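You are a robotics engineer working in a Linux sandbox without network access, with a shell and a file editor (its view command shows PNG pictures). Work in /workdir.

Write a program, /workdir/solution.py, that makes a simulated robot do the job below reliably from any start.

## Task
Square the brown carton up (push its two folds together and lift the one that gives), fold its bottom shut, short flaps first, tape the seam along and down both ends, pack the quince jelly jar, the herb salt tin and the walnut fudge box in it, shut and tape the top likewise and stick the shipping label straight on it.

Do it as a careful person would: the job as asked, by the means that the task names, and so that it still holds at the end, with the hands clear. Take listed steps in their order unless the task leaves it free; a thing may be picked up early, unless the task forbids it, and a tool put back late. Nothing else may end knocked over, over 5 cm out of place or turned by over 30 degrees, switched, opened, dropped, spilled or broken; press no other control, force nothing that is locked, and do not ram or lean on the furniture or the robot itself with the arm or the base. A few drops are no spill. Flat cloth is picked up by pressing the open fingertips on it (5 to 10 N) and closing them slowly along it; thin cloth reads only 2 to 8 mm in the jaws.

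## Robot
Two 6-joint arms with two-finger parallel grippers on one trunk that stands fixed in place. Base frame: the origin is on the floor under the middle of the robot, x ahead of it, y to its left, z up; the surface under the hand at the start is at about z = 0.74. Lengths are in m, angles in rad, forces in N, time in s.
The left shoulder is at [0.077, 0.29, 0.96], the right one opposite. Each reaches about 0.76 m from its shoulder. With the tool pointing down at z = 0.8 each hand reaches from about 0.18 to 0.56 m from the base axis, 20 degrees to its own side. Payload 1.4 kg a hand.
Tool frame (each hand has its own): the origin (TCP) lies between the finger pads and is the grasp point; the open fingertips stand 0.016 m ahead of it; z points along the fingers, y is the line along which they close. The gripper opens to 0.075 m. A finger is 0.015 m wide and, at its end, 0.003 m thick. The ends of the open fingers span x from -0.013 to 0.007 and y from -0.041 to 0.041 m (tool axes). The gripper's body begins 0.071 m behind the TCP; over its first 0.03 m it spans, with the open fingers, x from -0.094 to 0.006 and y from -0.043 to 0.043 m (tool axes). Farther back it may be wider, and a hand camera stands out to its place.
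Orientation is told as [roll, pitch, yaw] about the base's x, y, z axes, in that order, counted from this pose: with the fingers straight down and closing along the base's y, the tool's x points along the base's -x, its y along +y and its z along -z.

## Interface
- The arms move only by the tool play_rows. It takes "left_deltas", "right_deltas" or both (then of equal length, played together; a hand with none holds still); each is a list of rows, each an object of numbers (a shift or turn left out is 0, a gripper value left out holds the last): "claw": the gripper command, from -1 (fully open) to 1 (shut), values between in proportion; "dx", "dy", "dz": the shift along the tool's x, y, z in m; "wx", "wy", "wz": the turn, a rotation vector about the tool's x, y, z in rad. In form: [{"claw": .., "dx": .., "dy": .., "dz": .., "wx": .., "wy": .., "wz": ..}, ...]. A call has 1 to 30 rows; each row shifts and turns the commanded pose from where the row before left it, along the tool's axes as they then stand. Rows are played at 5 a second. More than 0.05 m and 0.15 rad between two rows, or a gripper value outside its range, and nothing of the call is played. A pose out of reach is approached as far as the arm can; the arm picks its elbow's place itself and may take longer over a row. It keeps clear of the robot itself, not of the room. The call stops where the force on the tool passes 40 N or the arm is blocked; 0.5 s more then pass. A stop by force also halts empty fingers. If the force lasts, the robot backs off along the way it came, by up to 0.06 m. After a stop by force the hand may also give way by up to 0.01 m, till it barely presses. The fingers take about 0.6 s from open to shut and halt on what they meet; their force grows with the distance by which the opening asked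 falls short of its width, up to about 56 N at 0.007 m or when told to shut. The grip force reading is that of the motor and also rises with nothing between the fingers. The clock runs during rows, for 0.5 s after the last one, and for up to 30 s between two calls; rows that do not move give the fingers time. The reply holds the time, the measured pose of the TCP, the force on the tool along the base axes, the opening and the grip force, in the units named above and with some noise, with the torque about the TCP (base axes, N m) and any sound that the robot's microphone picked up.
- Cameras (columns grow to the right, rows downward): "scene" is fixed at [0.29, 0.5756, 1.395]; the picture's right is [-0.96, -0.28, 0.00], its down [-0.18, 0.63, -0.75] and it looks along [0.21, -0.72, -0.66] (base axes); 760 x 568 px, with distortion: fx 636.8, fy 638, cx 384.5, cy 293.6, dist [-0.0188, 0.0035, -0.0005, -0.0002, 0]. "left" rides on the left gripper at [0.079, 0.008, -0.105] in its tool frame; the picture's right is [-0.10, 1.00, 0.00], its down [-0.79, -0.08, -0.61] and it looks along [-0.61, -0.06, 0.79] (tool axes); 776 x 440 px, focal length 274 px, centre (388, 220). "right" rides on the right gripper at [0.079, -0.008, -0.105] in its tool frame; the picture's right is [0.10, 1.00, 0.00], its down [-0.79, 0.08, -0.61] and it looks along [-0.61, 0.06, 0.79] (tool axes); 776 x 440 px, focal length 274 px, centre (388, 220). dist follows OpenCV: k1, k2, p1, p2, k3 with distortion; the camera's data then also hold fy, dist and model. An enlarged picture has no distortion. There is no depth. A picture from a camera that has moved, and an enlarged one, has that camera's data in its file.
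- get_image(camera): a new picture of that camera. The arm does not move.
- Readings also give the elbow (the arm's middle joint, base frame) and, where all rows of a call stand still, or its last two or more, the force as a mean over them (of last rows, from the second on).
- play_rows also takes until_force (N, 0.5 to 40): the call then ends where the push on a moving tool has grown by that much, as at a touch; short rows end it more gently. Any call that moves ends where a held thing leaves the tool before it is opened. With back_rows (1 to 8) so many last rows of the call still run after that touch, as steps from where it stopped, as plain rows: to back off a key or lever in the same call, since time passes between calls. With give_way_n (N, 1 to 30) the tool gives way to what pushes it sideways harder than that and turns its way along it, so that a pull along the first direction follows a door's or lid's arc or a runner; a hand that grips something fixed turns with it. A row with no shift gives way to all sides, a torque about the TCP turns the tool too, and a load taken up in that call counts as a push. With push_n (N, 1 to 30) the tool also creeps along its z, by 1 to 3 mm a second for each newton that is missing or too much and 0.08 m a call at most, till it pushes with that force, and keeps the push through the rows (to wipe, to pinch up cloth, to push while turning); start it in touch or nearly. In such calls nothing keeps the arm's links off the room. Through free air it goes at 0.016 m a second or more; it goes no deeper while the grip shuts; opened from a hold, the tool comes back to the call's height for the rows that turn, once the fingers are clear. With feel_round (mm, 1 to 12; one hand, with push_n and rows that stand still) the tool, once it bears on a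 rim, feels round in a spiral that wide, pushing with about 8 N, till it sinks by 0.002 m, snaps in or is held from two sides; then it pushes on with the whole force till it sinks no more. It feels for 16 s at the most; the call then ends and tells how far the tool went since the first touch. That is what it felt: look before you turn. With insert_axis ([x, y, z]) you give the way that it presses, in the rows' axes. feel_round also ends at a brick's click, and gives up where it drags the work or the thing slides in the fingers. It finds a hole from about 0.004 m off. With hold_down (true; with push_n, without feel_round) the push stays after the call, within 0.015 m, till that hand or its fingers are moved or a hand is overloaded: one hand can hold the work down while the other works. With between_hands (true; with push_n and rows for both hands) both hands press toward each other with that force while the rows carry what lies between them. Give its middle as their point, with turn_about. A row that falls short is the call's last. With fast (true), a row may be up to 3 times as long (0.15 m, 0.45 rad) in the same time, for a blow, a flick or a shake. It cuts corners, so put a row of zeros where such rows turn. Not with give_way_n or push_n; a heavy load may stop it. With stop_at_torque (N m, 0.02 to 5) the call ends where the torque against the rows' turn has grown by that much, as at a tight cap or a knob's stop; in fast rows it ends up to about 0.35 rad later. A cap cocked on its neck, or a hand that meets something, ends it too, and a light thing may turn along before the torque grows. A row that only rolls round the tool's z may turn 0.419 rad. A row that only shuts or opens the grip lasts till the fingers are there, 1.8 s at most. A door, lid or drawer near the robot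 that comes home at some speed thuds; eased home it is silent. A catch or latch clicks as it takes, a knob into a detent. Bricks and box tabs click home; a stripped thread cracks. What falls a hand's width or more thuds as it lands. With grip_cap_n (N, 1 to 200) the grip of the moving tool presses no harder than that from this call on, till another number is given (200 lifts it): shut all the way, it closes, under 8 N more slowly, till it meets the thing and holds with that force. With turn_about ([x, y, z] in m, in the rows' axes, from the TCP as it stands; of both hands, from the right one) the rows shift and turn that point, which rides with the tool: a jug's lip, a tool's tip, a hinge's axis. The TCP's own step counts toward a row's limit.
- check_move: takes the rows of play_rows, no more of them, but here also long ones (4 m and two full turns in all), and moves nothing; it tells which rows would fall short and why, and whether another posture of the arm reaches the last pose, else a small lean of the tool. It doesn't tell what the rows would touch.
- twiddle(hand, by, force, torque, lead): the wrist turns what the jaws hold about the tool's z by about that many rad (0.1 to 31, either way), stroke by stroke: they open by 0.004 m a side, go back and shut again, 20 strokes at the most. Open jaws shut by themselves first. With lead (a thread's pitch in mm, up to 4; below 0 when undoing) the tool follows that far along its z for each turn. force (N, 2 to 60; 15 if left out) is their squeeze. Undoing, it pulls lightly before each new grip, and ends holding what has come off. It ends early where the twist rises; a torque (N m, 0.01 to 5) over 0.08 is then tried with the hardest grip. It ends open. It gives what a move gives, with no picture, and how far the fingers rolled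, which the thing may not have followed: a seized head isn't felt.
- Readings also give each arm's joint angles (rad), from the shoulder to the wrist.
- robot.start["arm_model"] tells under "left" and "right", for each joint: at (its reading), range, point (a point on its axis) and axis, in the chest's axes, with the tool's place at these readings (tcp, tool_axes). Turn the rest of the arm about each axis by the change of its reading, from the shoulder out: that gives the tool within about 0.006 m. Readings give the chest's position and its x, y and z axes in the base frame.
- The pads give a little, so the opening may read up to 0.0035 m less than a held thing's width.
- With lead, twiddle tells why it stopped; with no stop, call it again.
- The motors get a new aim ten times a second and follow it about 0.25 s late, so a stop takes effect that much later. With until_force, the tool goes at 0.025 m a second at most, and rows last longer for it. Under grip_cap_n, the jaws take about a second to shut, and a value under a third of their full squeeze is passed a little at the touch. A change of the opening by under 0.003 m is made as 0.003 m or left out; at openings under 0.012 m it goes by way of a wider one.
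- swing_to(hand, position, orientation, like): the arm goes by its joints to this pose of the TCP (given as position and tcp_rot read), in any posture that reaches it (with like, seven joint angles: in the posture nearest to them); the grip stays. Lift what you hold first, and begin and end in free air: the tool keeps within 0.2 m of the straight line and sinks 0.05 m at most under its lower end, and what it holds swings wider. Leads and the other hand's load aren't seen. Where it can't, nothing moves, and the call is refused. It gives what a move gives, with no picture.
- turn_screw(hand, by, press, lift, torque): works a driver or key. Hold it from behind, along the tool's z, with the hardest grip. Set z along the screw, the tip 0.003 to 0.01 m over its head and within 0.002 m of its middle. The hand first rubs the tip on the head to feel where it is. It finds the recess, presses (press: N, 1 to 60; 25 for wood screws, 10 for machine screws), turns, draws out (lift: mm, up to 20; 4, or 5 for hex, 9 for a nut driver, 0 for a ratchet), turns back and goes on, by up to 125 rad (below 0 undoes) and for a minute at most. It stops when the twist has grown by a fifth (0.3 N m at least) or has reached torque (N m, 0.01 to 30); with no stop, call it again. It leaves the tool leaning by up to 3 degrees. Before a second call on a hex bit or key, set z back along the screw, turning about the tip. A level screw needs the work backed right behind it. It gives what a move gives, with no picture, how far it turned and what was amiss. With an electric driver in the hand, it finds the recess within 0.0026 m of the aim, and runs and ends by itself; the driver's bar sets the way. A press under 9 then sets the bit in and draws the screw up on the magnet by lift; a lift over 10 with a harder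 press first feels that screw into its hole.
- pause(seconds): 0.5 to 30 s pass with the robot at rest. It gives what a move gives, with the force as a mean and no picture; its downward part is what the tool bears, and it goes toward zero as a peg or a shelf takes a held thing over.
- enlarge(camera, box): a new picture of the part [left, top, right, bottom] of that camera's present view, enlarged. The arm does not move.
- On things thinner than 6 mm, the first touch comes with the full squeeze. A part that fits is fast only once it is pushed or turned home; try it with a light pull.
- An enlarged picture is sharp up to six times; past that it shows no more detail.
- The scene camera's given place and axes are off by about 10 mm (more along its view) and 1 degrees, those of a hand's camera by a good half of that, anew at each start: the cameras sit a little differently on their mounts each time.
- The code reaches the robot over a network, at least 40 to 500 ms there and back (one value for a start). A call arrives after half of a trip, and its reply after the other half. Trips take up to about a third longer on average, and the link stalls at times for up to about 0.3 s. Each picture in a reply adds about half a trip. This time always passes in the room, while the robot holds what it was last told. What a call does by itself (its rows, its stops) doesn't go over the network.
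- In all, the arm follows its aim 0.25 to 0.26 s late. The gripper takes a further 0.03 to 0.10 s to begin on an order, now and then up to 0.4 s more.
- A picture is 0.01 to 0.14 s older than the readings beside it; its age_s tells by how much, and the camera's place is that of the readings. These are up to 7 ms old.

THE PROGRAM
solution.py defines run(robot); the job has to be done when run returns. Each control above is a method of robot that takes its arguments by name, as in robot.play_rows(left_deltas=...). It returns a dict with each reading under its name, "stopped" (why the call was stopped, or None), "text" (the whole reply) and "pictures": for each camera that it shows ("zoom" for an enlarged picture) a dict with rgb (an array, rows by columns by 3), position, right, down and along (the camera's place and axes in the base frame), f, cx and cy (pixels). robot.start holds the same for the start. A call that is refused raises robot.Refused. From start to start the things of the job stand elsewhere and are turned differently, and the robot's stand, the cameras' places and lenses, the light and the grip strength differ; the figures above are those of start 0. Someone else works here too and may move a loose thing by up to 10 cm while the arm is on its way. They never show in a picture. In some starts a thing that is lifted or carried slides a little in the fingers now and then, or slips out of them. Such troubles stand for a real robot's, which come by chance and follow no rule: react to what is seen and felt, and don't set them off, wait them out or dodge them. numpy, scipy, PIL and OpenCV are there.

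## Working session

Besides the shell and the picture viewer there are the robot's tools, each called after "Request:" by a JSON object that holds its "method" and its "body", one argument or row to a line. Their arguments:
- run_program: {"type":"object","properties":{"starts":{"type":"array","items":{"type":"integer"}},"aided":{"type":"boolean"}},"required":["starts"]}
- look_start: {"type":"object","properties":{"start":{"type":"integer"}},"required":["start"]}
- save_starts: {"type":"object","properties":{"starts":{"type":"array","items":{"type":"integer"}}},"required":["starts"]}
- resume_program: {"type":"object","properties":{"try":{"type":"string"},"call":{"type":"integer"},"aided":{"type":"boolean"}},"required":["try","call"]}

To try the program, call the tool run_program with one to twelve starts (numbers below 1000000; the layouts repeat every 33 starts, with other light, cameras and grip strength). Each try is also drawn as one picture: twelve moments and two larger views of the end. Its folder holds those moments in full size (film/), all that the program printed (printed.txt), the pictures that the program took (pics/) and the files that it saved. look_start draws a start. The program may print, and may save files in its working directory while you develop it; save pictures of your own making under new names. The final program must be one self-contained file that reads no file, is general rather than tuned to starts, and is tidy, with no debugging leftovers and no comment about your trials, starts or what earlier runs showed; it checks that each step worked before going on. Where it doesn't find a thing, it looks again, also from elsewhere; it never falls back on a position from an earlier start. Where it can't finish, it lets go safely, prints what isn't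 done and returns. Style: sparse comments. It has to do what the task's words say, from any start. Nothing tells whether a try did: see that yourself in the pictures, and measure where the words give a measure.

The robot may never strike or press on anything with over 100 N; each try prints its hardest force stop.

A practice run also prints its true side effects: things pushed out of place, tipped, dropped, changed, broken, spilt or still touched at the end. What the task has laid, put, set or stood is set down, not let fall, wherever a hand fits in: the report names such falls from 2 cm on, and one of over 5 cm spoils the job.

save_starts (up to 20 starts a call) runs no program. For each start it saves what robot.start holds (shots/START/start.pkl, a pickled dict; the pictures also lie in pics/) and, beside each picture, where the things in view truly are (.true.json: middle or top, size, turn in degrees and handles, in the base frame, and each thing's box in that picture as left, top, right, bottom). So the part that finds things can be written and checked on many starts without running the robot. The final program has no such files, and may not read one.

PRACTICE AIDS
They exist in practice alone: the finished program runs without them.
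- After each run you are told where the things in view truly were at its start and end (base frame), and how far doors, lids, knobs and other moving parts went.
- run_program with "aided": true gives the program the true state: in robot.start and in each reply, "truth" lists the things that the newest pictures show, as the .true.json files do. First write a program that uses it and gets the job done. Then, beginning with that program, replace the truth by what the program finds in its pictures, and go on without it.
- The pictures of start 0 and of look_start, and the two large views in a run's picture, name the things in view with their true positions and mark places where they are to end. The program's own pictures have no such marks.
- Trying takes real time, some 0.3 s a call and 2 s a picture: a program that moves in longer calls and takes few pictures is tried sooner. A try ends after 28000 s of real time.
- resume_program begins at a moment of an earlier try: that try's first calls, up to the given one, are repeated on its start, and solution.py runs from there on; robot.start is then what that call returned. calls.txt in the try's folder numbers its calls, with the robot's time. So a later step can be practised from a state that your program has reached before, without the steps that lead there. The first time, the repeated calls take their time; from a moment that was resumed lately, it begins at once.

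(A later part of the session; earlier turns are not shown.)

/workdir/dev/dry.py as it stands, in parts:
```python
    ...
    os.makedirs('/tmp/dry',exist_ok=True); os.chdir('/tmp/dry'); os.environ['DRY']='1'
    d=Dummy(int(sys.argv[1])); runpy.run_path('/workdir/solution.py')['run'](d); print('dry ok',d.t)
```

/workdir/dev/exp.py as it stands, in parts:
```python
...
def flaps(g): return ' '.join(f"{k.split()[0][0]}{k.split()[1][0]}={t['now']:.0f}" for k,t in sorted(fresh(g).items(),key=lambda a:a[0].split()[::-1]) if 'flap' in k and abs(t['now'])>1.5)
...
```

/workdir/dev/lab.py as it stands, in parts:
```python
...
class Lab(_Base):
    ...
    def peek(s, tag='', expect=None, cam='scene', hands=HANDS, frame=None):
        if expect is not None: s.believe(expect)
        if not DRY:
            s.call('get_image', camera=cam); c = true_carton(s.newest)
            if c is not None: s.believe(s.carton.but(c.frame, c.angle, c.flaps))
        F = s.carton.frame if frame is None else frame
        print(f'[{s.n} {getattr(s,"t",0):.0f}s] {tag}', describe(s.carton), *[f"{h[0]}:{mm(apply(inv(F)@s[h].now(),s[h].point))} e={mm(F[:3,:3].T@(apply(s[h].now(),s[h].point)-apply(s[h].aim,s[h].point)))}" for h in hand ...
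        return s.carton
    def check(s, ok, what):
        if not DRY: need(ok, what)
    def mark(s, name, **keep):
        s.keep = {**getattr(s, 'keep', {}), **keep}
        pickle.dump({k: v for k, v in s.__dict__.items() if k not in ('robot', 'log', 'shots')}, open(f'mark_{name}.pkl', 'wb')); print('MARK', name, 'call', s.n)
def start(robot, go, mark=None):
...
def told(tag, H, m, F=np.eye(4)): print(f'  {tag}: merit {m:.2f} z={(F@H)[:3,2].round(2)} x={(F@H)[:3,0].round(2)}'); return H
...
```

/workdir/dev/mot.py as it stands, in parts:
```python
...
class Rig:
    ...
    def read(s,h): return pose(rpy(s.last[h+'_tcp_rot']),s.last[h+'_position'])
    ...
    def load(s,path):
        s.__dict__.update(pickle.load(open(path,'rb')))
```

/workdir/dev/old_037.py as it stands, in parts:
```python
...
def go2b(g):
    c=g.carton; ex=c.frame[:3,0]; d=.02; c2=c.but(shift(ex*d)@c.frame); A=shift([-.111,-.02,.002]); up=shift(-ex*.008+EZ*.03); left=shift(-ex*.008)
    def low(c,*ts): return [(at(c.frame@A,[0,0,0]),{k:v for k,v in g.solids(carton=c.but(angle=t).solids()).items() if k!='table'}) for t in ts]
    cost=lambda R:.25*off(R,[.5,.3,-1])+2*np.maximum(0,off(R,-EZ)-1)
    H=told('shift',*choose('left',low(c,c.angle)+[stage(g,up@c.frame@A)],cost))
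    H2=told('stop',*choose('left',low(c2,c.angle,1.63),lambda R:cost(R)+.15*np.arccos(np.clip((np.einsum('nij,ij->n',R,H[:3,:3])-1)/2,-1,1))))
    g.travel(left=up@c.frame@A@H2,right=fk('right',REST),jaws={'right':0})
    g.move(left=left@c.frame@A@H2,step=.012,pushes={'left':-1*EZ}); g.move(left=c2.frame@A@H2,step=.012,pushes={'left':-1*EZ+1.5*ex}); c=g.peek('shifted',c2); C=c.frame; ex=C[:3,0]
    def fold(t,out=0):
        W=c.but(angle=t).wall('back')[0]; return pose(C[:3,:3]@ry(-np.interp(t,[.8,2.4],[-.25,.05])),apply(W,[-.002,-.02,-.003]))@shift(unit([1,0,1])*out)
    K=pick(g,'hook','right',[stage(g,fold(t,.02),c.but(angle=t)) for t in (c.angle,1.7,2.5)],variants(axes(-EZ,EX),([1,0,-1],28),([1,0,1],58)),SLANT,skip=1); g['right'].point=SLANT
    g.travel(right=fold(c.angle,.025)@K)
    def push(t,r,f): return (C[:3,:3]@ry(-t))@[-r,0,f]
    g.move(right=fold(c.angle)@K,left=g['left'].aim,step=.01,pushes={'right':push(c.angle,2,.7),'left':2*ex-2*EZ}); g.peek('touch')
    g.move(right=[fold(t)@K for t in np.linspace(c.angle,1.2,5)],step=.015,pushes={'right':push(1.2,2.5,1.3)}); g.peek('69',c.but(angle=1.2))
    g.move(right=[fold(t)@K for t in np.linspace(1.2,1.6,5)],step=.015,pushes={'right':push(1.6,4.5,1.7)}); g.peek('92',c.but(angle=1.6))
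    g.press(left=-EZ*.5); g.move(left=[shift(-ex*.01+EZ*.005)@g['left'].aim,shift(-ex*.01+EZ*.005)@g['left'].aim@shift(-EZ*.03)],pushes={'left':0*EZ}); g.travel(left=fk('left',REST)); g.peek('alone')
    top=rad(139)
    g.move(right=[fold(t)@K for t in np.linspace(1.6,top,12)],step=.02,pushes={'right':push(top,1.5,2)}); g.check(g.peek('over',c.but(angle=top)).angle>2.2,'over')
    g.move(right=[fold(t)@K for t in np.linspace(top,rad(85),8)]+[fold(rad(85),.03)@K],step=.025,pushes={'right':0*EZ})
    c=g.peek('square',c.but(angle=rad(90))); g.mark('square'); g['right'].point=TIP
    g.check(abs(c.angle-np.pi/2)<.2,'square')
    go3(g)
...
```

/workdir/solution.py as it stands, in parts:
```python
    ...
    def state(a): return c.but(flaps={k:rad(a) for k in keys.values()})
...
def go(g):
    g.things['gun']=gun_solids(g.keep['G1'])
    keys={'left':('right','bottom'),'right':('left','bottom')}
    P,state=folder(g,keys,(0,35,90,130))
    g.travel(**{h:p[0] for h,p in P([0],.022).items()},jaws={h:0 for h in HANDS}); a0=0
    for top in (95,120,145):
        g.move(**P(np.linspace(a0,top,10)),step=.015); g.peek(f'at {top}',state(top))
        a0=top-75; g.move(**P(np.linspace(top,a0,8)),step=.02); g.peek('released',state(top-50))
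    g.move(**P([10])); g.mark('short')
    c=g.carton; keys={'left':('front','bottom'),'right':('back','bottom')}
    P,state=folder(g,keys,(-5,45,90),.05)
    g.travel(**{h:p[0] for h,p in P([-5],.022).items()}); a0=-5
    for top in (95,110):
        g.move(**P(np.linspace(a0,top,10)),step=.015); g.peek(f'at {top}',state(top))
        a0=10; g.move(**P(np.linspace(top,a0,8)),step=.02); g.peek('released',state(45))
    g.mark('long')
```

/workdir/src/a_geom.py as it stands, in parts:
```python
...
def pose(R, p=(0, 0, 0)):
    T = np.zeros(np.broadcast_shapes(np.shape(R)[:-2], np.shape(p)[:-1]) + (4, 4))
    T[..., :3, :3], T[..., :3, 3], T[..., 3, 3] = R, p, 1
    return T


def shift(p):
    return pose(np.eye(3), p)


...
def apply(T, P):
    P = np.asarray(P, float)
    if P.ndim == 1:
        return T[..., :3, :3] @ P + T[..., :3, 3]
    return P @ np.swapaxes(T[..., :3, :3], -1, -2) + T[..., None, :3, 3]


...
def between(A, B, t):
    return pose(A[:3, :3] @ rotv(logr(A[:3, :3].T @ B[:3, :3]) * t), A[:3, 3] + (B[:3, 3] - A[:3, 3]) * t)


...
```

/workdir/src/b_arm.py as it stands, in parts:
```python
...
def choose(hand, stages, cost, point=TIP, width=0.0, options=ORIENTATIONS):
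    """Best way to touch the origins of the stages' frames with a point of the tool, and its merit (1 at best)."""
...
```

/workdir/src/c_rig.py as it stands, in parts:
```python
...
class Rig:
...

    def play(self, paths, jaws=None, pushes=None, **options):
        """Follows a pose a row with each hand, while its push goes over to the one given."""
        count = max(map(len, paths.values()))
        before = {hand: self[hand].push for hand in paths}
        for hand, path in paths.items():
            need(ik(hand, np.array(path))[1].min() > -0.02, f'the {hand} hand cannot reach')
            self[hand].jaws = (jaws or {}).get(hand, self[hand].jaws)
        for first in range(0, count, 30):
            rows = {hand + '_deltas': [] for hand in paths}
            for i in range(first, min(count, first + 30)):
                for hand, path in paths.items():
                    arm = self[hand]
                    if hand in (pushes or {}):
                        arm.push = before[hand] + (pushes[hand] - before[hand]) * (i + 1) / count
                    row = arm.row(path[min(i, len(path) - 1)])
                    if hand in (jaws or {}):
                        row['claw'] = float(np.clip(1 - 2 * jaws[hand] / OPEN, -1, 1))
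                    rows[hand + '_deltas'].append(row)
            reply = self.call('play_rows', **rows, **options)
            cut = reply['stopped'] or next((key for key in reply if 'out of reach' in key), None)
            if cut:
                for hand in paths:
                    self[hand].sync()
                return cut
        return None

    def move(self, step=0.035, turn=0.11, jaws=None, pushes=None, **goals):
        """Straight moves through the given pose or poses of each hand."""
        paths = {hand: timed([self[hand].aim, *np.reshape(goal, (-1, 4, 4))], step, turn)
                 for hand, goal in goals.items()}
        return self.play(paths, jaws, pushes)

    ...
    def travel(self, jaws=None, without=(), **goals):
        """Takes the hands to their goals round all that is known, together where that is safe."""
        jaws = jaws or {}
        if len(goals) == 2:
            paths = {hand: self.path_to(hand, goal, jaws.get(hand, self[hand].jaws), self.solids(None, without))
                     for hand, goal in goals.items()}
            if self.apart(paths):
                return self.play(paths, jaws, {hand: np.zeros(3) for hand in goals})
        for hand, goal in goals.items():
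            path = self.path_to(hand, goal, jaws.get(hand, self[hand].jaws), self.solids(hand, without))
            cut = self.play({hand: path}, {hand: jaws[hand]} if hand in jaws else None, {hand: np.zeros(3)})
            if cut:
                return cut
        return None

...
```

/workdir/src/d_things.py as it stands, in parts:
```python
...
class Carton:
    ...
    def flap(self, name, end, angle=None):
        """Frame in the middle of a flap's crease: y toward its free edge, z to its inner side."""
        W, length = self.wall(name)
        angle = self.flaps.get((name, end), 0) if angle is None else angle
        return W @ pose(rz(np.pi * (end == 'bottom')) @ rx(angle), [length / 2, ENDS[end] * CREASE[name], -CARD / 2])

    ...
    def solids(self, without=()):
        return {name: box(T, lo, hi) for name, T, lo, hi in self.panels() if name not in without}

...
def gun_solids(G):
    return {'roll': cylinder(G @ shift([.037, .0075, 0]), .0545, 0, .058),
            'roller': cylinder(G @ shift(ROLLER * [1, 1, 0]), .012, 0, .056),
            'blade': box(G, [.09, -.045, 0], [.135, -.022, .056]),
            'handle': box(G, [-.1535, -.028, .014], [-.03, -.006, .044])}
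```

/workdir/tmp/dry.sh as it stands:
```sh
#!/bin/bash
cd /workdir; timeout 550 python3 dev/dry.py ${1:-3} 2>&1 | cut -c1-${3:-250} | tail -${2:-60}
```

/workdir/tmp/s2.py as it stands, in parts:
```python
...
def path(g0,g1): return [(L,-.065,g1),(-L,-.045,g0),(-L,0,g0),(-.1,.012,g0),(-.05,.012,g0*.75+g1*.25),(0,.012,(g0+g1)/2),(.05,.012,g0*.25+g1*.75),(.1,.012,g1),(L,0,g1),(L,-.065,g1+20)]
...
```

Request:
{"method": "resume_program", "body": {
  "try": "038_start3",
  "call": 71,
  "aided": true
}}

```text
start 3: the program ran to its end; ended at 146 s after 24 calls; force stops 0; side effects: parcel front bottom is still touched; picture: runs/039_start3/film.png
truly, at the start (base frame, m): brown carton middle [0.445, -0.167, 0.742], turned -90.0 degrees; quince jelly jar middle [0.446, 0.01, 0.777], turned -90.0 degrees; brown carton inside top [0.398, -0.167, 0.816], turned -90.0 degrees; herb salt tin middle [0.446, 0.11, 0.77], turned -90.0 degrees; walnut fudge box middle [0.317, 0.093, 0.758], turned 64.0 degrees; shipping label middle [0.559, 0.05, 0.815], turned -90.0 degrees; brown carton left bottom flap middle [0.359, -0.135, 0.748], turned to 0.0 degrees (shut 90.0, open 0.0); brown carton front bottom flap middle [0.355, -0.167, 0.742], turned to 0.0 degrees (shut 90.0, open 0.0); brown carton left wall middle [0.445, -0.135, 0.748], turned to 2.0 degrees (shut 90.0, open 0.0); brown carton back bottom flap middle [0.355, -0.312, 0.751], turned to 0.0 degrees (shut 90.0, open 0.0); brown carton right bottom flap middle [0.359, -0.345, 0.744], turned to -0.0 degrees (shut 90.0, open 0.0); brown carton back wall middle [0.445, -0.312, 0.751], turned to 178.0 degrees (shut 90.0, open 0.0); brown carton left top flap middle [0.532, -0.135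, 0.748], turned to 0.0 degrees (shut 90.0, open 0.0); brown carton front top flap middle [0.536, -0.167, 0.742], turned to 0.0 degrees (shut 90.0, open 0.0); brown carton right wall middle [0.445, -0.345, 0.744], turned to 2.0 degrees (shut 90.0, open 0.0); label stand middle [0.589, 0.05, 0.777], turned -90.0 degrees
truly, at the end (base frame, m): brown carton middle [0.505, -0.412, 0.945], turned 114.0 degrees; quince jelly jar middle [0.446, 0.01, 0.777], turned -90.0 degrees; brown carton inside top [0.432, -0.396, 0.99], turned 114.0 degrees; herb salt tin middle [0.446, 0.11, 0.77], turned -90.0 degrees; walnut fudge box middle [0.317, 0.093, 0.758], turned 64.0 degrees; shipping label middle [0.559, 0.05, 0.815], turned -90.0 degrees; brown carton back bottom flap middle [0.362, -0.313, 0.962], turned to -4.0 degrees (shut 90.0, open 0.0); brown carton right bottom flap middle [0.403, -0.263, 0.908], turned to 1.4 degrees (shut 90.0, open 0.0); brown carton front bottom flap middle [0.501, -0.347, 1.007], turned to -1.2 degrees (shut 90.0, open 0.0); brown carton back wall middle [0.369, -0.377, 0.899], turned to 130.4 degrees (shut 90.0, open 0.0); brown carton right wall middle [0.407, -0.324, 0.848], turned to 49.6 degrees (shut 90.0, open 0.0); brown carton left bottom flap middle [0.462, -0.404, 1.057], turned to -1.4 degrees (shut 90.0, open 0.0); brown carton back top flap middle [0.373, -0.442, 0.836], turned to -0.5 degrees (shut 90.0, open 0.0); brown carton left wall middle [0.467, -0.465, 0.996], turned to 49.6 degrees (shut 90.0, open 0.0); brown carton right top flap middle [0.411, -0.386, 0.788], turned to 1.4 degrees (shut 90.0, open 0.0); brown carton front top flap middle [0.509, -0.476, 0.882], turned to 1.2 degrees (shut 90.0, open 0.0)
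truly, parts that move: brown carton left bottom flap turns from 90 (shut) to 0 (open) degrees: 0 at the start, -1.7 to 0 on the way, -1.4 at the end; brown carton front bottom flap turns from 90 (shut) to 0 (open) degrees: 0 at the start, -16.2 to 5.3 on the way, -1.2 at the end; brown carton left wall turns from 90 (shut) to 0 (open) degrees: 2 at the start, 2 to 81.4 on the way, 49.6 at the end; brown carton back bottom flap turns from 90 (shut) to 0 (open) degrees: 0 at the start, -19.6 to 0 on the way, -4 at the end; brown carton right bottom flap turns from 90 (shut) to 0 (open) degrees: -0 at the start, -0 to 10.1 on the way, 1.4 at the end; brown carton back wall turns from 90 (shut) to 0 (open) degrees: 178 at the start, 53.5 to 178 on the way, 130.4 at the end; brown carton left top flap turns from 90 (shut) to 0 (open) degrees: 0 at the start, -2.2 to 0 on the way, -1.4 at the end; brown carton front top flap turns from 90 (shut) to 0 (open) degrees: 0 at the start, -0.1 to 5.9 on the way, 1.2 at the end
  left: merit 0.59 z=[ 0.34 -0.39 -0.86] x=[-0.53  0.67 -0.52]
  right: merit 0.28 z=[ 0.26  0.28 -0.92] x=[-0.73 -0.56 -0.38]
[74 114s] at 95 mid=[ 392 -271  866] x=[-0.6  0.8  0. ] y=[-0. -0. -1.] wall=63.2 bb=-6 fb=-2 l:[ 101 -117   -5] e=[-21 -71   6] r:[ 23 -44 -42] e=[1 2 3]
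[76 116s] released mid=[ 376 -245  868] x=[-0.62  0.79 -0.01] y=[ 0.01 -0.01 -1.  ] wall=67.4 bb=-6 l:[ 102 -120   -2] e=[-20 -19   4] r:[ -54 -100  -39] e=[ 1 -1  0]
[78 119s] at 120 mid=[ 395 -261  869] x=[-0.61  0.79  0.  ] y=[-0.03 -0.02 -1.  ] wall=62.4 bb=-6 l:[ 101 -115    0] e=[-22 -92   3] r:[ 12 -55 -44] e=[  3 -30  -8]
[80 121s] released mid=[ 398 -263  867] x=[-0.62  0.78 -0.  ] y=[ 0. -0. -1.] wall=67.8 bb=-6 l:[ 102 -119    0] e=[-27 -30   1] r:[ -6 -90 -33] e=[ 0 -1 -1]
[82 124s] at 145 mid=[ 408 -265  866] x=[-0.62  0.78 -0.  ] y=[-0. -0. -1.] wall=65.5 bb=-6 fb=-2 ft=6 l:[ 101 -113    1] e=[ -44 -108   -4] r:[ 16 -54 -45] e=[ 16 -49 -18]
[84 126s] released mid=[ 408 -271  866] x=[-0.62  0.78  0.  ] y=[-0. -0. -1.] wall=64.2 bb=-6 l:[ 101 -117   -1] e=[-32 -48  -1] r:[ 23 -69 -32] e=[-1  0  0]
MARK short call 85
  left: merit 0.36 z=[ 0.12 -0.94 -0.31] x=[-0.25  0.28 -0.93]
  right: merit 0.88 z=[ 0.38  0.43 -0.82] x=[ 0.11 -0.9  -0.42]
[89 138s] at 95 mid=[ 417 -397  912] x=[-0.26  0.68 -0.69] y=[-0.2  -0.74 -0.65] wall=43.4 bb=-6 fb=5 rb=10 rt=2 l:[ 102 -116   10] e=[-17 -26 -19] r:[171 -87 108] e=[16 11 18]
[91 140s] released mid=[ 426 -389  913] x=[-0.28  0.77 -0.58] y=[-0.01 -0.6  -0.8 ] wall=54.7 bb=-4 l:[ 102 -120   -3] e=[5 4 0] r:[ 115 -108  132] e=[0 0 1]
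[93 143s] at 110 mid=[ 409 -402  913] x=[-0.25  0.52 -0.82] y=[-0.2  -0.85 -0.48] wall=40.9 bb=-5 fb=5 rb=9 rt=2 l:[ 103 -118    8] e=[-12 -15 -13] r:[162 -99 104] e=[16 11 16]
[95 146s] released mid=[ 437 -394  922] x=[-0.29  0.66 -0.69] y=[ 0.05 -0.71 -0.7 ] wall=49.6 bb=-4 l:[ 103 -122   -3] e=[10  7 -1] r:[ 113 -118  132] e=[-1 -1  1]
MARK long call 95
```

```bash
cd /workdir; python3 - <<'E'
s=open('src/c_rig.py').read()
s=s.replace("def play(self, paths, jaws=None, pushes=None, **options):","def play(self, paths, jaws=None, pushes=None, late=False, **options):")
s=s.replace("                    if hand in (jaws or {}):\n","                    if hand in (jaws or {}) and (not late or i >= len(path) - 4):\n")
s=s.replace("return self.play(paths, jaws, {hand: np.zeros(3) for hand in goals})","return self.play(paths, jaws, {hand: np.zeros(3) for hand in goals}, True)")
s=s.replace("if hand in jaws else None, {hand: np.zeros(3)})","if hand in jaws else None, {hand: np.zeros(3)}, True)")
open('src/c_rig.py','w').write(s)
s=open('solution.py').read()
s=s.replace("    keys={'left':('right','bottom'),'right'","    g.move(**{h:shift(EZ*.012)@g[h].aim@shift(-EZ*.025) for h in HANDS})\n    keys={'left':('right','bottom'),'right'",1)
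s=s.replace("g.peek(f'at {top}',state(top))","g.check(max(g.peek(f'at {top}',state(top)).flaps[k] for k in keys.values())>1,'fold')")
open('solution.py','w').write(s)
E
bash tmp/dry.sh 3 60 150 | head -8
```

```text
  left: merit 0.59 z=[ 0.34 -0.39 -0.86] x=[-0.53  0.67 -0.52]
  right: merit 0.28 z=[ 0.26  0.28 -0.92] x=[-0.73 -0.56 -0.38]
Traceback (most recent call last):
  File "/workdir/dev/dry.py", line 38, in <module>
    d=Dummy(int(sys.argv[1])); runpy.run_path('/workdir/solution.py')['run'](d); print('dry ok',d.t)
                               ~~~~~~~~~~~~~~~~~~~~~~~~~~~~~~~~~~~~~~~~~~~~~^^^
  File "/workdir/solution.py", line 3, in run
    def run(robot): start(robot,go,'/workdir/runs/038_start3/mark_square.pkl')
```

```bash
cd /workdir; bash tmp/dry.sh 3 8 150 | tail -3;  python3 - <<'E'
import sys; sys.path.insert(0,'dev')
from lab import *
d=pickle.load(open('runs/038_start3/mark_square.pkl','rb'))
for h in HANDS:
    A=d['arms'][h].aim; print(h,A[:3,3],A[:3,2],A[:3,0],ik(h,A)); B=shift(EZ*.012)@A@shift(-EZ*.025); print(ik(h,B))
E
```

```text
    return self.play(paths, jaws, {hand: np.zeros(3) for hand in goals}, True)
           ~~~~~~~~~^^^^^^^^^^^^^^^^^^^^^^^^^^^^^^^^^^^^^^^^^^^^^^^^^^^^^^^^^^
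TypeError: Lab.play() takes from 2 to 4 positional arguments but 5 were given
left [ 0.447 -0.035  1.   ] [ 0.379 -0.672 -0.636] [-0.636  0.311 -0.707] (array([0.592, 0.382, 1.498, 0.436, 1.218, 0.104]), np.float64(0.9871975903287206))
(array([0.571, 0.312, 1.481, 0.528, 1.203, 0.088]), np.float64(0.9623032214977145))
right [ 0.394 -0.271  1.011] [ 0.56  -0.189 -0.807] [-0.484  0.715 -0.504] (array([ 0.109, -0.187,  1.96 ,  0.781,  1.823,  0.909]), np.float64(0.7547964671493383))
(array([ 0.134, -0.223,  1.86 ,  0.924,  1.836,  0.93 ]), np.float64(0.6123814783545569))
```

```bash
cd /workdir; sed -i 's/for hand in goals}, True)/for hand in goals}, late=True)/; s/{hand: np.zeros(3)}, True)/{hand: np.zeros(3)},\n                            late=True)/' src/c_rig.py; bash tmp/dry.sh 3 60 150 | head -5
```

```text
  left: merit 0.59 z=[ 0.34 -0.39 -0.86] x=[-0.53  0.67 -0.52]
  right: merit 0.28 z=[ 0.26  0.28 -0.92] x=[-0.73 -0.56 -0.38]
  CLOSE 74 {'l:(right, bottom)': 0, 'r:(left, bottom)': 0, 'arms': 0}
[74 8s] at 95 mid=[ 445 -182  866] x=[-0.73  0.68 -0.  ] y=[ 0. -0. -1.] wall=81.4 bb=-7 fb=-5 lb=95 rb=95 l:[ 63 -52  82] e=[-1 -6 -2] r:[-40 -43  68
[74 8s] at 95 mid=[ 445 -182  866] x=[-0.73  0.68 -0.  ] y=[ 0. -0. -1.] wall=81.4 bb=-7 fb=-5 lb=95 rb=95 l:[ 63 -52  82] e=[-1 -6 -2] r:[-40 -43  68
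```

Request:
{"method": "resume_program", "body": {
  "try": "038_start3",
  "call": 71,
  "aided": true
}}

```text
start 3: the program ran to its end; ended at 116 s after 5 calls; force stops 0; side effects: parcel left bottom is still touched; parcel right bottom is still touched; parcel front bottom is still touched; picture: runs/040_start3/film.png
truly, at the start (base frame, m): brown carton middle [0.445, -0.167, 0.742], turned -90.0 degrees; quince jelly jar middle [0.446, 0.01, 0.777], turned -90.0 degrees; brown carton inside top [0.398, -0.167, 0.816], turned -90.0 degrees; herb salt tin middle [0.446, 0.11, 0.77], turned -90.0 degrees; walnut fudge box middle [0.317, 0.093, 0.758], turned 64.0 degrees; shipping label middle [0.559, 0.05, 0.815], turned -90.0 degrees; brown carton left bottom flap middle [0.359, -0.135, 0.748], turned to 0.0 degrees (shut 90.0, open 0.0); brown carton front bottom flap middle [0.355, -0.167, 0.742], turned to 0.0 degrees (shut 90.0, open 0.0); brown carton left wall middle [0.445, -0.135, 0.748], turned to 2.0 degrees (shut 90.0, open 0.0); brown carton back bottom flap middle [0.355, -0.312, 0.751], turned to 0.0 degrees (shut 90.0, open 0.0); brown carton right bottom flap middle [0.359, -0.345, 0.744], turned to -0.0 degrees (shut 90.0, open 0.0); brown carton back wall middle [0.445, -0.312, 0.751], turned to 178.0 degrees (shut 90.0, open 0.0); brown carton left top flap middle [0.532, -0.135, 0.748], turned to 0.0 degrees (shut 90.0, open 0.0); brown carton front top flap middle [0.536, -0.167, 0.742], turned to 0.0 degrees (shut 90.0, open 0.0); brown carton right wall middle [0.445, -0.345, 0.744], turned to 2.0 degrees (shut 90.0, open 0.0); label stand middle [0.589, 0.05, 0.777], turned -90.0 degrees
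truly, at the end (base frame, m): brown carton middle [0.492, -0.168, 0.866], turned 169.0 degrees; brown carton inside top [0.478, -0.241, 0.914], turned 169.0 degrees; herb salt tin middle [0.446, 0.11, 0.77], turned -90.0 degrees; walnut fudge box middle [0.317, 0.093, 0.758], turned 64.0 degrees; shipping label middle [0.559, 0.05, 0.815], turned -90.0 degrees; brown carton left bottom flap middle [0.523, -0.199, 0.952], turned to 12.0 degrees (shut 90.0, open 0.0); brown carton front bottom flap middle [0.493, -0.161, 0.956], turned to -10.5 degrees (shut 90.0, open 0.0); brown carton back bottom flap middle [0.349, -0.206, 0.956], turned to -7.7 degrees (shut 90.0, open 0.0); brown carton right bottom flap middle [0.319, -0.169, 0.952], turned to 9.1 degrees (shut 90.0, open 0.0); brown carton left wall middle [0.524, -0.206, 0.866], turned to 22.6 degrees (shut 90.0, open 0.0); brown carton back wall middle [0.35, -0.202, 0.866], turned to 157.4 degrees (shut 90.0, open 0.0); brown carton right wall middle [0.317, -0.163, 0.866], turned to 22.6 degrees (shut 90.0, open 0.0); brown carton left top flap middle [0.525, -0.207, 0.78], turned to -1.3 degrees (shut 90.0, open 0.0); brown carton front top flap middle [0.492, -0.168, 0.776], turned to -0.5 degrees (shut 90.0, open 0.0); brown carton back top flap middle [0.35, -0.202, 0.776], turned to -0.3 degrees (shut 90.0, open 0.0); carton leaflet middle [0.805, -0.24, 0.873], turned -90.0 degrees
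truly, parts that move: brown carton left bottom flap turns from 90 (shut) to 0 (open) degrees: 0 at the start, 0 to 12 on the way, 12 at the end; brown carton front bottom flap turns from 90 (shut) to 0 (open) degrees: 0 at the start, -10.5 to 0 on the way, -10.5 at the end; brown carton left wall turns from 90 (shut) to 0 (open) degrees: 2 at the start, 2 to 81.4 on the way, 22.6 at the end; brown carton back bottom flap turns from 90 (shut) to 0 (open) degrees: 0 at the start, -7.7 to 0 on the way, -7.7 at the end; brown carton right bottom flap turns from 90 (shut) to 0 (open) degrees: -0 at the start, -0 to 9.1 on the way, 9.1 at the end; brown carton back wall turns from 90 (shut) to 0 (open) degrees: 178 at the start, 98.6 to 178 on the way, 157.4 at the end; brown carton left top flap turns from 90 (shut) to 0 (open) degrees: 0 at the start, -1.4 to 0 on the way, -1.3 at the end; brown carton front top flap turns from 90 (shut) to 0 (open) degrees: 0 at the start, -0.5 to 1.1 on the way, -0.5 at the end
  left: merit 0.59 z=[ 0.34 -0.39 -0.86] x=[-0.53  0.67 -0.52]
  right: merit 0.28 z=[ 0.26  0.28 -0.92] x=[-0.73 -0.56 -0.38]
[75 115s] at 95 mid=[ 421 -185  866] x=[-0.98  0.19  0.  ] y=[-0. -0. -1.] wall=22.7 bb=-8 fb=-10 lb=12 rb=9 l:[ 92 -90   8] e=[  0 -44   5] r:[-17 -55  53] e=[-12  -9   8]
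[76 115s] at 95 mid=[ 421 -185  866] x=[-0.98  0.19  0.  ] y=[-0. -0. -1.] wall=22.6 bb=-8 fb=-10 lb=12 rb=9 l:[ 92 -90   8] e=[  0 -44   5] r:[-17 -55  53] e=[-12  -9   8]
FAILED fold
```

```bash
cd /workdir; python3 - <<'E'
s=open('solution.py').read()
s=s.replace("jaws={h:0 for h in HANDS}); a0=0\n","jaws={h:0 for h in HANDS}); a0=0; g.peek('there')\n    for a in (0,8,16,24,32,45): g.move(**P([a]),step=.01); g.peek(f'{a}')\n    return\n",1)
open('solution.py','w').write(s)
E
```

```text
(no output)
```

Request:
{"method": "resume_program", "body": {
  "try": "038_start3",
  "call": 71,
  "aided": true
}}

```text
start 3: the program ran to its end; ended at 123 s after 15 calls; force stops 0; side effects: parcel left bottom is still touched; parcel right bottom is still touched; picture: runs/041_start3/film.png
truly, at the start (base frame, m): brown carton middle [0.445, -0.167, 0.742], turned -90.0 degrees; quince jelly jar middle [0.446, 0.01, 0.777], turned -90.0 degrees; brown carton inside top [0.398, -0.167, 0.816], turned -90.0 degrees; herb salt tin middle [0.446, 0.11, 0.77], turned -90.0 degrees; walnut fudge box middle [0.317, 0.093, 0.758], turned 64.0 degrees; shipping label middle [0.559, 0.05, 0.815], turned -90.0 degrees; brown carton left bottom flap middle [0.359, -0.135, 0.748], turned to 0.0 degrees (shut 90.0, open 0.0); brown carton front bottom flap middle [0.355, -0.167, 0.742], turned to 0.0 degrees (shut 90.0, open 0.0); brown carton left wall middle [0.445, -0.135, 0.748], turned to 2.0 degrees (shut 90.0, open 0.0); brown carton back bottom flap middle [0.355, -0.312, 0.751], turned to 0.0 degrees (shut 90.0, open 0.0); brown carton right bottom flap middle [0.359, -0.345, 0.744], turned to -0.0 degrees (shut 90.0, open 0.0); brown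 carton back wall middle [0.445, -0.312, 0.751], turned to 178.0 degrees (shut 90.0, open 0.0); brown carton left top flap middle [0.532, -0.135, 0.748], turned to 0.0 degrees (shut 90.0, open 0.0); brown carton front top flap middle [0.536, -0.167, 0.742], turned to 0.0 degrees (shut 90.0, open 0.0); brown carton right wall middle [0.445, -0.345, 0.744], turned to 2.0 degrees (shut 90.0, open 0.0); label stand middle [0.589, 0.05, 0.777], turned -90.0 degrees
truly, at the end (base frame, m): brown carton middle [0.482, -0.163, 0.866], turned 161.0 degrees; herb salt tin middle [0.446, 0.11, 0.77], turned -90.0 degrees; walnut fudge box middle [0.317, 0.093, 0.758], turned 64.0 degrees; shipping label middle [0.559, 0.05, 0.815], turned -90.0 degrees; brown carton left bottom flap middle [0.515, -0.23, 0.952], turned to 9.7 degrees (shut 90.0, open 0.0); brown carton right bottom flap middle [0.322, -0.171, 0.952], turned to 12.8 degrees (shut 90.0, open 0.0); brown carton front bottom flap middle [0.483, -0.16, 0.956], turned to -4.8 degrees (shut 90.0, open 0.0); brown carton left wall middle [0.518, -0.235, 0.866], turned to 47.5 degrees (shut 90.0, open 0.0); brown carton back bottom flap middle [0.352, -0.241, 0.956], turned to -7.2 degrees (shut 90.0, open 0.0); brown carton right wall middle [0.318, -0.164, 0.866], turned to 47.5 degrees (shut 90.0, open 0.0); brown carton back wall middle [0.354, -0.236, 0.866], turned to 132.5 degrees (shut 90.0, open 0.0); brown carton left top flap middle [0.519, -0.236, 0.78], turned to -1.4 degrees (shut 90.0, open 0.0); brown carton right top flap middle [0.318, -0.165, 0.78], turned to 0.9 degrees (shut 90.0, open 0.0); brown carton front top flap middle [0.482, -0.164, 0.776], turned to 0.9 degrees (shut 90.0, open 0.0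); brown carton back top flap middle [0.354, -0.236, 0.776], turned to 0.0 degrees (shut 90.0, open 0.0); carton leaflet middle [0.805, -0.24, 0.873], turned -90.0 degrees
truly, parts that move: brown carton left bottom flap turns from 90 (shut) to 0 (open) degrees: 0 at the start, 0 to 9.7 on the way, 9.7 at the end; brown carton front bottom flap turns from 90 (shut) to 0 (open) degrees: 0 at the start, -4.8 to 0 on the way, -4.8 at the end; brown carton left wall turns from 90 (shut) to 0 (open) degrees: 2 at the start, 2 to 81.4 on the way, 47.5 at the end; brown carton back bottom flap turns from 90 (shut) to 0 (open) degrees: 0 at the start, -7.2 to 0 on the way, -7.2 at the end; brown carton right bottom flap turns from 90 (shut) to 0 (open) degrees: -0 at the start, -0 to 12.8 on the way, 12.8 at the end; brown carton back wall turns from 90 (shut) to 0 (open) degrees: 178 at the start, 98.6 to 178 on the way, 132.5 at the end; brown carton left top flap turns from 90 (shut) to 0 (open) degrees: 0 at the start, -1.4 to 0 on the way, -1.4 at the end; brown carton front top flap turns from 90 (shut) to 0 (open) degrees: 0 at the start, 0 to 1.1 on the way, 0.9 at the end
  left: merit 0.59 z=[ 0.34 -0.39 -0.86] x=[-0.53  0.67 -0.52]
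  right: merit 0.28 z=[ 0.26  0.28 -0.92] x=[-0.73 -0.56 -0.38]
[74 113s] there mid=[ 445 -182  866] x=[-0.73  0.68  0.  ] y=[ 0. -0. -1.] wall=81.4 bb=-7 fb=-5 l:[ 143 -102   70] e=[ 2  2 -1] r:[-119 -105   80] e=[ 0 -1  1]
[76 115s] 0 mid=[ 447 -182  866] x=[-0.74  0.67  0.  ] y=[ 0.  0. -1.] wall=78.1 bb=-7 fb=-5 rb=3 l:[ 129 -104   72] e=[ 4  0 -1] r:[ -95 -100   80] e=[-4  4  2]
[78 116s] 8 mid=[ 442 -186  866] x=[-0.79  0.61  0.  ] y=[ 0.  0. -1.] wall=73.0 bb=-7 fb=-5 lb=4 rb=5 l:[ 129 -103   57] e=[ 6  1 -2] r:[ -85 -100   77] e=[-7  4  2]
[80 118s] 16 mid=[ 432 -194  866] x=[-0.86  0.5  -0.  ] y=[ 0.  0. -1.] wall=64.8 bb=-7 fb=-5 lb=6 rb=6 l:[ 124 -101   29] e=[ 6  1 -3] r:[ -73 -100   73] e=[-7  2  2]
[82 120s] 24 mid=[ 422 -201  866] x=[-0.92  0.39  0.  ] y=[ 0.  0. -1.] wall=57.6 bb=-7 fb=-5 lb=6 rb=6 l:[114 -99   7] e=[ 6  0 -5] r:[ -64 -100   68] e=[-8  0  3]
[84 121s] 32 mid=[ 418 -204  866] x=[-0.94  0.34 -0.  ] y=[ 0.  0. -1.] wall=52.8 bb=-7 fb=-5 lb=7 rb=7 l:[107 -98  -1] e=[ 7 -2 -5] r:[ -59 -100   64] e=[-11  -3   5]
[86 123s] 45 mid=[ 418 -200  866] x=[-0.95  0.32  0.  ] y=[ 0.  0. -1.] wall=47.5 bb=-7 fb=-5 lb=10 rb=13 l:[103 -96   4] e=[ 8 -7 -4] r:[-51 -94  60] e=[-14  -4   5]
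```

```bash
cd /workdir
cat > solution.py <<'E'
import sys; sys.path.insert(0,'/workdir/dev')
from lab import *
def run(robot): start(robot,go,'/workdir/runs/038_start3/mark_square.pkl')
REST=np.array([0,-.1,1.7,1.1,1.57,0])
NEAR=np.array([[-.038,y,-.02] for y in (-.012,.012)]+[[.007,y,-.025] for y in (-.014,.014)])-TIP
def slope(R,inward):
    P=NEAR@np.swapaxes(R,-1,-2); return np.arctan2(P[...,2],P@inward).min(-1)
def plan(g,h,k,top=135,u=0):
    c=g.carton; inward=c.flap(*k,0)[:3,2]
    def spot(a,r=.062): return shift(apply(c.flap(*k,rad(a)),[u,r,-CARD/2]))
    def st(a,f,r=.062,wo=()): return spot(a,r),g.solids(h,carton=c.but(flaps={k:rad(f)}).solids(wo))
    A,ma=choose(h,[st(-12,0,.085),st(-8,0,.066,[k]),st(40,50,.055,[k])],lambda R:1.5*np.maximum(0,np.abs(slope(R,inward)-rad(35))-.1))
    B,mb=choose(h,[st(90,90),st(top,top)],lambda R:.25*np.arccos(np.clip((np.einsum('nij,ij->n',R,A[:3,:3])-1)/2,-1,1)))
    told(f'{h} {k} cam slope {deg(slope(A[:3,:3],inward)):.0f}',A,ma); told('   deep',B,mb)
    def P(a,r=None):
        R=between(A,B,np.interp(a,[40,90],[0,1]))[:3,:3]
        return spot(a,r or np.interp(a,[-12,-8,15,40,90],[.085,.066,.056,.055,.062]))@pose(R,-R@TIP)
    return P,min(ma,mb)
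def go(g):
    g.things['gun']=gun_solids(g.keep['G1'])
    g.move(**{h:shift(EZ*.012)@g[h].aim@shift(-EZ*.025) for h in HANDS})
    g.travel(left=fk('left',REST),jaws={'left':0})
    for k in (('left','bottom'),('right','bottom')):
        P,m=plan(g,'right',k); h='right'
        g.travel(right=P(-12),jaws={h:0}); a0=-12
        for a in (15,45,75,95,115,140):
            g.move(right=[P(t) for t in np.linspace(a0,a,5)],step=.012); a0=a; c=g.peek(f'{a}',g.carton.but(flaps={k:rad(a)}),hands=[h])
            g.check(c.flaps[k]>rad(a-40),'fold')
        g.move(right=[P(t) for t in np.linspace(a0,60,5)],step=.02); g.peek('released',g.carton.but(flaps={k:rad(88)}),hands=[h]); g.mark(k[0])
E
bash tmp/dry.sh 3 60 170
```

```text
  right ('left', 'bottom') cam slope 40: merit 1.00 z=[ 0.6  -0.07 -0.8 ] x=[-0.67 -0.58 -0.46]
     deep: merit 0.80 z=[ 0.45 -0.11 -0.89] x=[ 0.46 -0.82  0.34]
  CLOSE 75 {'r:(left, bottom)': 0}
[75 10s] 15 mid=[ 445 -182  866] x=[-0.73  0.68 -0.  ] y=[ 0. -0. -1.] wall=81.4 bb=-7 fb=-5 lb=15 r:[ -82 -108   74] e=[ 1 -4  1]
  CLOSE 76 {'r:(left, bottom)': 0}
[76 12s] 45 mid=[ 445 -182  866] x=[-0.73  0.68 -0.  ] y=[ 0. -0. -1.] wall=81.4 bb=-7 fb=-5 lb=45 r:[-57 -93  73] e=[ 2 -3  3]
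  CLOSE 77 {'r:(left, bottom)': 0}
[77 15s] 75 mid=[ 445 -182  866] x=[-0.73  0.68 -0.  ] y=[ 0. -0. -1.] wall=81.4 bb=-7 fb=-5 lb=75 r:[-37 -56  71] e=[ 2 10  4]
  CLOSE 78 {'r:(front, bottom)': 3, 'r:(left, bottom)': 0}
[78 17s] 95 mid=[ 445 -182  866] x=[-0.73  0.68 -0.  ] y=[ 0. -0. -1.] wall=81.4 bb=-7 fb=-5 lb=95 r:[-33 -35  69] e=[ 1 11  3]
  CLOSE 79 {'r:(left, bottom)': 0}
[79 19s] 115 mid=[ 445 -182  866] x=[-0.73  0.68 -0.  ] y=[ 0. -0. -1.] wall=81.4 bb=-7 fb=-5 lb=115 r:[-38 -12  71] e=[ 1 13  4]
  CLOSE 80 {'r:(left, bottom)': 0}
[80 20s] 140 mid=[ 445 -182  866] x=[-0.73  0.68 -0.  ] y=[ 0. -0. -1.] wall=81.4 bb=-7 fb=-5 lb=140 r:[-54  10  73] e=[ 2 13  4]
  CLOSE 81 {'r:(front, bottom)': 3}
[81 24s] released mid=[ 445 -182  866] x=[-0.73  0.68 -0.  ] y=[ 0. -0. -1.] wall=81.4 bb=-7 fb=-5 lb=88 r:[-48 -90  67] e=[ -1 -10  -1]
MARK left call 81
  right ('right', 'bottom') cam slope 36: merit 1.00 z=[ 0.12  0.72 -0.69] x=[-0.25 -0.65 -0.72]
     deep: merit 0.88 z=[ 0.07  0.05 -1.  ] x=[-0.86  0.52 -0.03]
  CLOSE 83 {'r:(right, bottom)': 0}
[83 29s] 15 mid=[ 445 -182  866] x=[-0.73  0.68 -0.  ] y=[ 0. -0. -1.] wall=81.4 bb=-7 fb=-5 lb=88 rb=15 r:[ 104 -102   75] e=[-1  1 -2]
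  CLOSE 84 {'r:(right, bottom)': 0}
[84 31s] 45 mid=[ 445 -182  866] x=[-0.73  0.68 -0.  ] y=[ 0. -0. -1.] wall=81.4 bb=-7 fb=-5 lb=88 rb=45 r:[ 81 -87  82] e=[1 2 1]
  CLOSE 85 {'r:(right, bottom)': 0}
[85 34s] 75 mid=[ 445 -182  866] x=[-0.73  0.68 -0.  ] y=[ 0. -0. -1.] wall=81.4 bb=-7 fb=-5 lb=88 rb=75 r:[ 61 -63  83] e=[ 0  3 -1]
  CLOSE 86 {'r:(right, bottom)': 0}
[86 36s] 95 mid=[ 445 -182  866] x=[-0.73  0.68 -0.  ] y=[ 0. -0. -1.] wall=81.4 bb=-7 fb=-5 lb=88 rb=95 r:[ 55 -34  87] e=[-1 11  3]
  CLOSE 87 {'r:(right, bottom)': 0}
[87 38s] 115 mid=[ 445 -182  866] x=[-0.73  0.68 -0.  ] y=[ 0. -0. -1.] wall=81.4 bb=-7 fb=-5 lb=88 rb=115 r:[ 63 -13  86] e=[ 2 11  3]
  CLOSE 88 {'r:(right, bottom)': 0}
[88 40s] 140 mid=[ 445 -182  866] x=[-0.73  0.68 -0.  ] y=[ 0. -0. -1.] wall=81.4 bb=-7 fb=-5 lb=88 rb=140 r:[78  4 83] e=[1 7 2]
[89 43s] released mid=[ 445 -182  866] x=[-0.73  0.68 -0.  ] y=[ 0. -0. -1.] wall=81.4 bb=-7 fb=-5 lb=88 rb=88 r:[ 69 -82  83] e=[ 0 -3  1]
MARK right call 89
dry ok 43.400000000000006
```

Request:
{"method": "resume_program", "body": {
  "try": "038_start3",
  "call": 71,
  "aided": true
}}

```text
start 3: the program ran to its end; ended at 122 s after 9 calls; force stops 0; side effects: parcel left bottom is still touched; picture: runs/042_start3/film.png
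truly, at the start (base frame, m): brown carton middle [0.445, -0.167, 0.742], turned -90.0 degrees; quince jelly jar middle [0.446, 0.01, 0.777], turned -90.0 degrees; brown carton inside top [0.398, -0.167, 0.816], turned -90.0 degrees; herb salt tin middle [0.446, 0.11, 0.77], turned -90.0 degrees; walnut fudge box middle [0.317, 0.093, 0.758], turned 64.0 degrees; shipping label middle [0.559, 0.05, 0.815], turned -90.0 degrees; brown carton left bottom flap middle [0.359, -0.135, 0.748], turned to 0.0 degrees (shut 90.0, open 0.0); brown carton front bottom flap middle [0.355, -0.167, 0.742], turned to 0.0 degrees (shut 90.0, open 0.0); brown carton left wall middle [0.445, -0.135, 0.748], turned to 2.0 degrees (shut 90.0, open 0.0); brown carton back bottom flap middle [0.355, -0.312, 0.751], turned to 0.0 degrees (shut 90.0, open 0.0); brown carton right bottom flap middle [0.359, -0.345, 0.744], turned to -0.0 degrees (shut 90.0, open 0.0); brown carton back wall middle [0.445, -0.312, 0.751], turned to 178.0 degrees (shut 90.0, open 0.0); brown carton left top flap middle [0.532, -0.135, 0.748], turned to 0.0 degrees (shut 90.0, open 0.0); brown carton front top flap middle [0.536, -0.167, 0.742], turned to 0.0 degrees (shut 90.0, open 0.0); brown carton right wall middle [0.445, -0.345, 0.744], turned to 2.0 degrees (shut 90.0, open 0.0); label stand middle [0.589, 0.05, 0.777], turned -90.0 degrees
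truly, at the end (base frame, m): brown carton middle [0.506, -0.131, 0.866], turned 137.0 degrees; brown carton inside top [0.455, -0.186, 0.914], turned 137.0 degrees; walnut fudge box middle [0.317, 0.093, 0.758], turned 64.0 degrees; shipping label middle [0.559, 0.05, 0.815], turned -90.0 degrees; brown carton left bottom flap middle [0.511, -0.221, 0.951], turned to 14.7 degrees (shut 90.0, open 0.0); brown carton front bottom flap middle [0.508, -0.129, 0.956], turned to -4.8 degrees (shut 90.0, open 0.0); brown carton left wall middle [0.514, -0.23, 0.866], turned to 62.0 degrees (shut 90.0, open 0.0); brown carton back bottom flap middle [0.363, -0.185, 0.956], turned to -7.2 degrees (shut 90.0, open 0.0); brown carton back wall middle [0.367, -0.182, 0.866], turned to 118.0 degrees (shut 90.0, open 0.0); brown carton right bottom flap middle [0.359, -0.084, 0.953], turned to 0.1 degrees (shut 90.0, open 0.0); brown carton left top flap middle [0.514, -0.231, 0.78], turned to -1.4 degrees (shut 90.0, open 0.0); brown carton front top flap middle [0.504, -0.134, 0.776], turned to 4.5 degrees (shut 90.0, open 0.0); brown carton right wall middle [0.358, -0.084, 0.866], turned to 62.0 degrees (shut 90.0, open 0.0); brown carton back top flap middle [0.366, -0.183, 0.776], turned to -0.9 degrees (shut 90.0, open 0.0); brown carton right top flap middle [0.359, -0.084, 0.78], turned to 0.9 degrees (shut 90.0, open 0.0); carton leaflet middle [0.805, -0.24, 0.873], turned -90.0 degrees
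truly, parts that move: brown carton left bottom flap turns from 90 (shut) to 0 (open) degrees: 0 at the start, 0 to 14.7 on the way, 14.7 at the end; brown carton front bottom flap turns from 90 (shut) to 0 (open) degrees: 0 at the start, -4.8 to 0 on the way, -4.8 at the end; brown carton left wall turns from 90 (shut) to 0 (open) degrees: 2 at the start, 2 to 81.4 on the way, 62 at the end; brown carton back bottom flap turns from 90 (shut) to 0 (open) degrees: 0 at the start, -7.2 to 0 on the way, -7.2 at the end; brown carton right bottom flap turns from 90 (shut) to 0 (open) degrees: -0 at the start, -0 to 0.1 on the way, 0.1 at the end; brown carton back wall turns from 90 (shut) to 0 (open) degrees: 178 at the start, 98.6 to 178 on the way, 118 at the end; brown carton left top flap turns from 90 (shut) to 0 (open) degrees: 0 at the start, -1.4 to 0 on the way, -1.4 at the end; brown carton front top flap turns from 90 (shut) to 0 (open) degrees: 0 at the start, 0 to 4.5 on the way, 4.5 at the end
  right ('left', 'bottom') cam slope 40: merit 1.00 z=[ 0.6  -0.07 -0.8 ] x=[-0.67 -0.58 -0.46]
     deep: merit 0.80 z=[ 0.45 -0.11 -0.89] x=[ 0.46 -0.82  0.34]
[76 116s] 15 mid=[ 439 -172  866] x=[-0.73  0.68  0.  ] y=[-0.  0. -1.] wall=72.1 bb=-7 fb=-5 r:[ -91 -114   76] e=[ -8 -11   3]
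[78 119s] 45 mid=[ 433 -160  866] x=[-0.73  0.68  0.  ] y=[-0.  0. -1.] wall=62.1 bb=-7 fb=-5 lb=7 r:[ -73 -114   68] e=[-15 -24  -2]
[80 122s] 75 mid=[ 436 -157  866] x=[-0.73  0.68  0.  ] y=[-0. -0. -1.] wall=62.0 bb=-7 fb=-5 lb=15 ft=4 r:[ -70 -117   60] e=[-31 -50 -12]
FAILED fold
```

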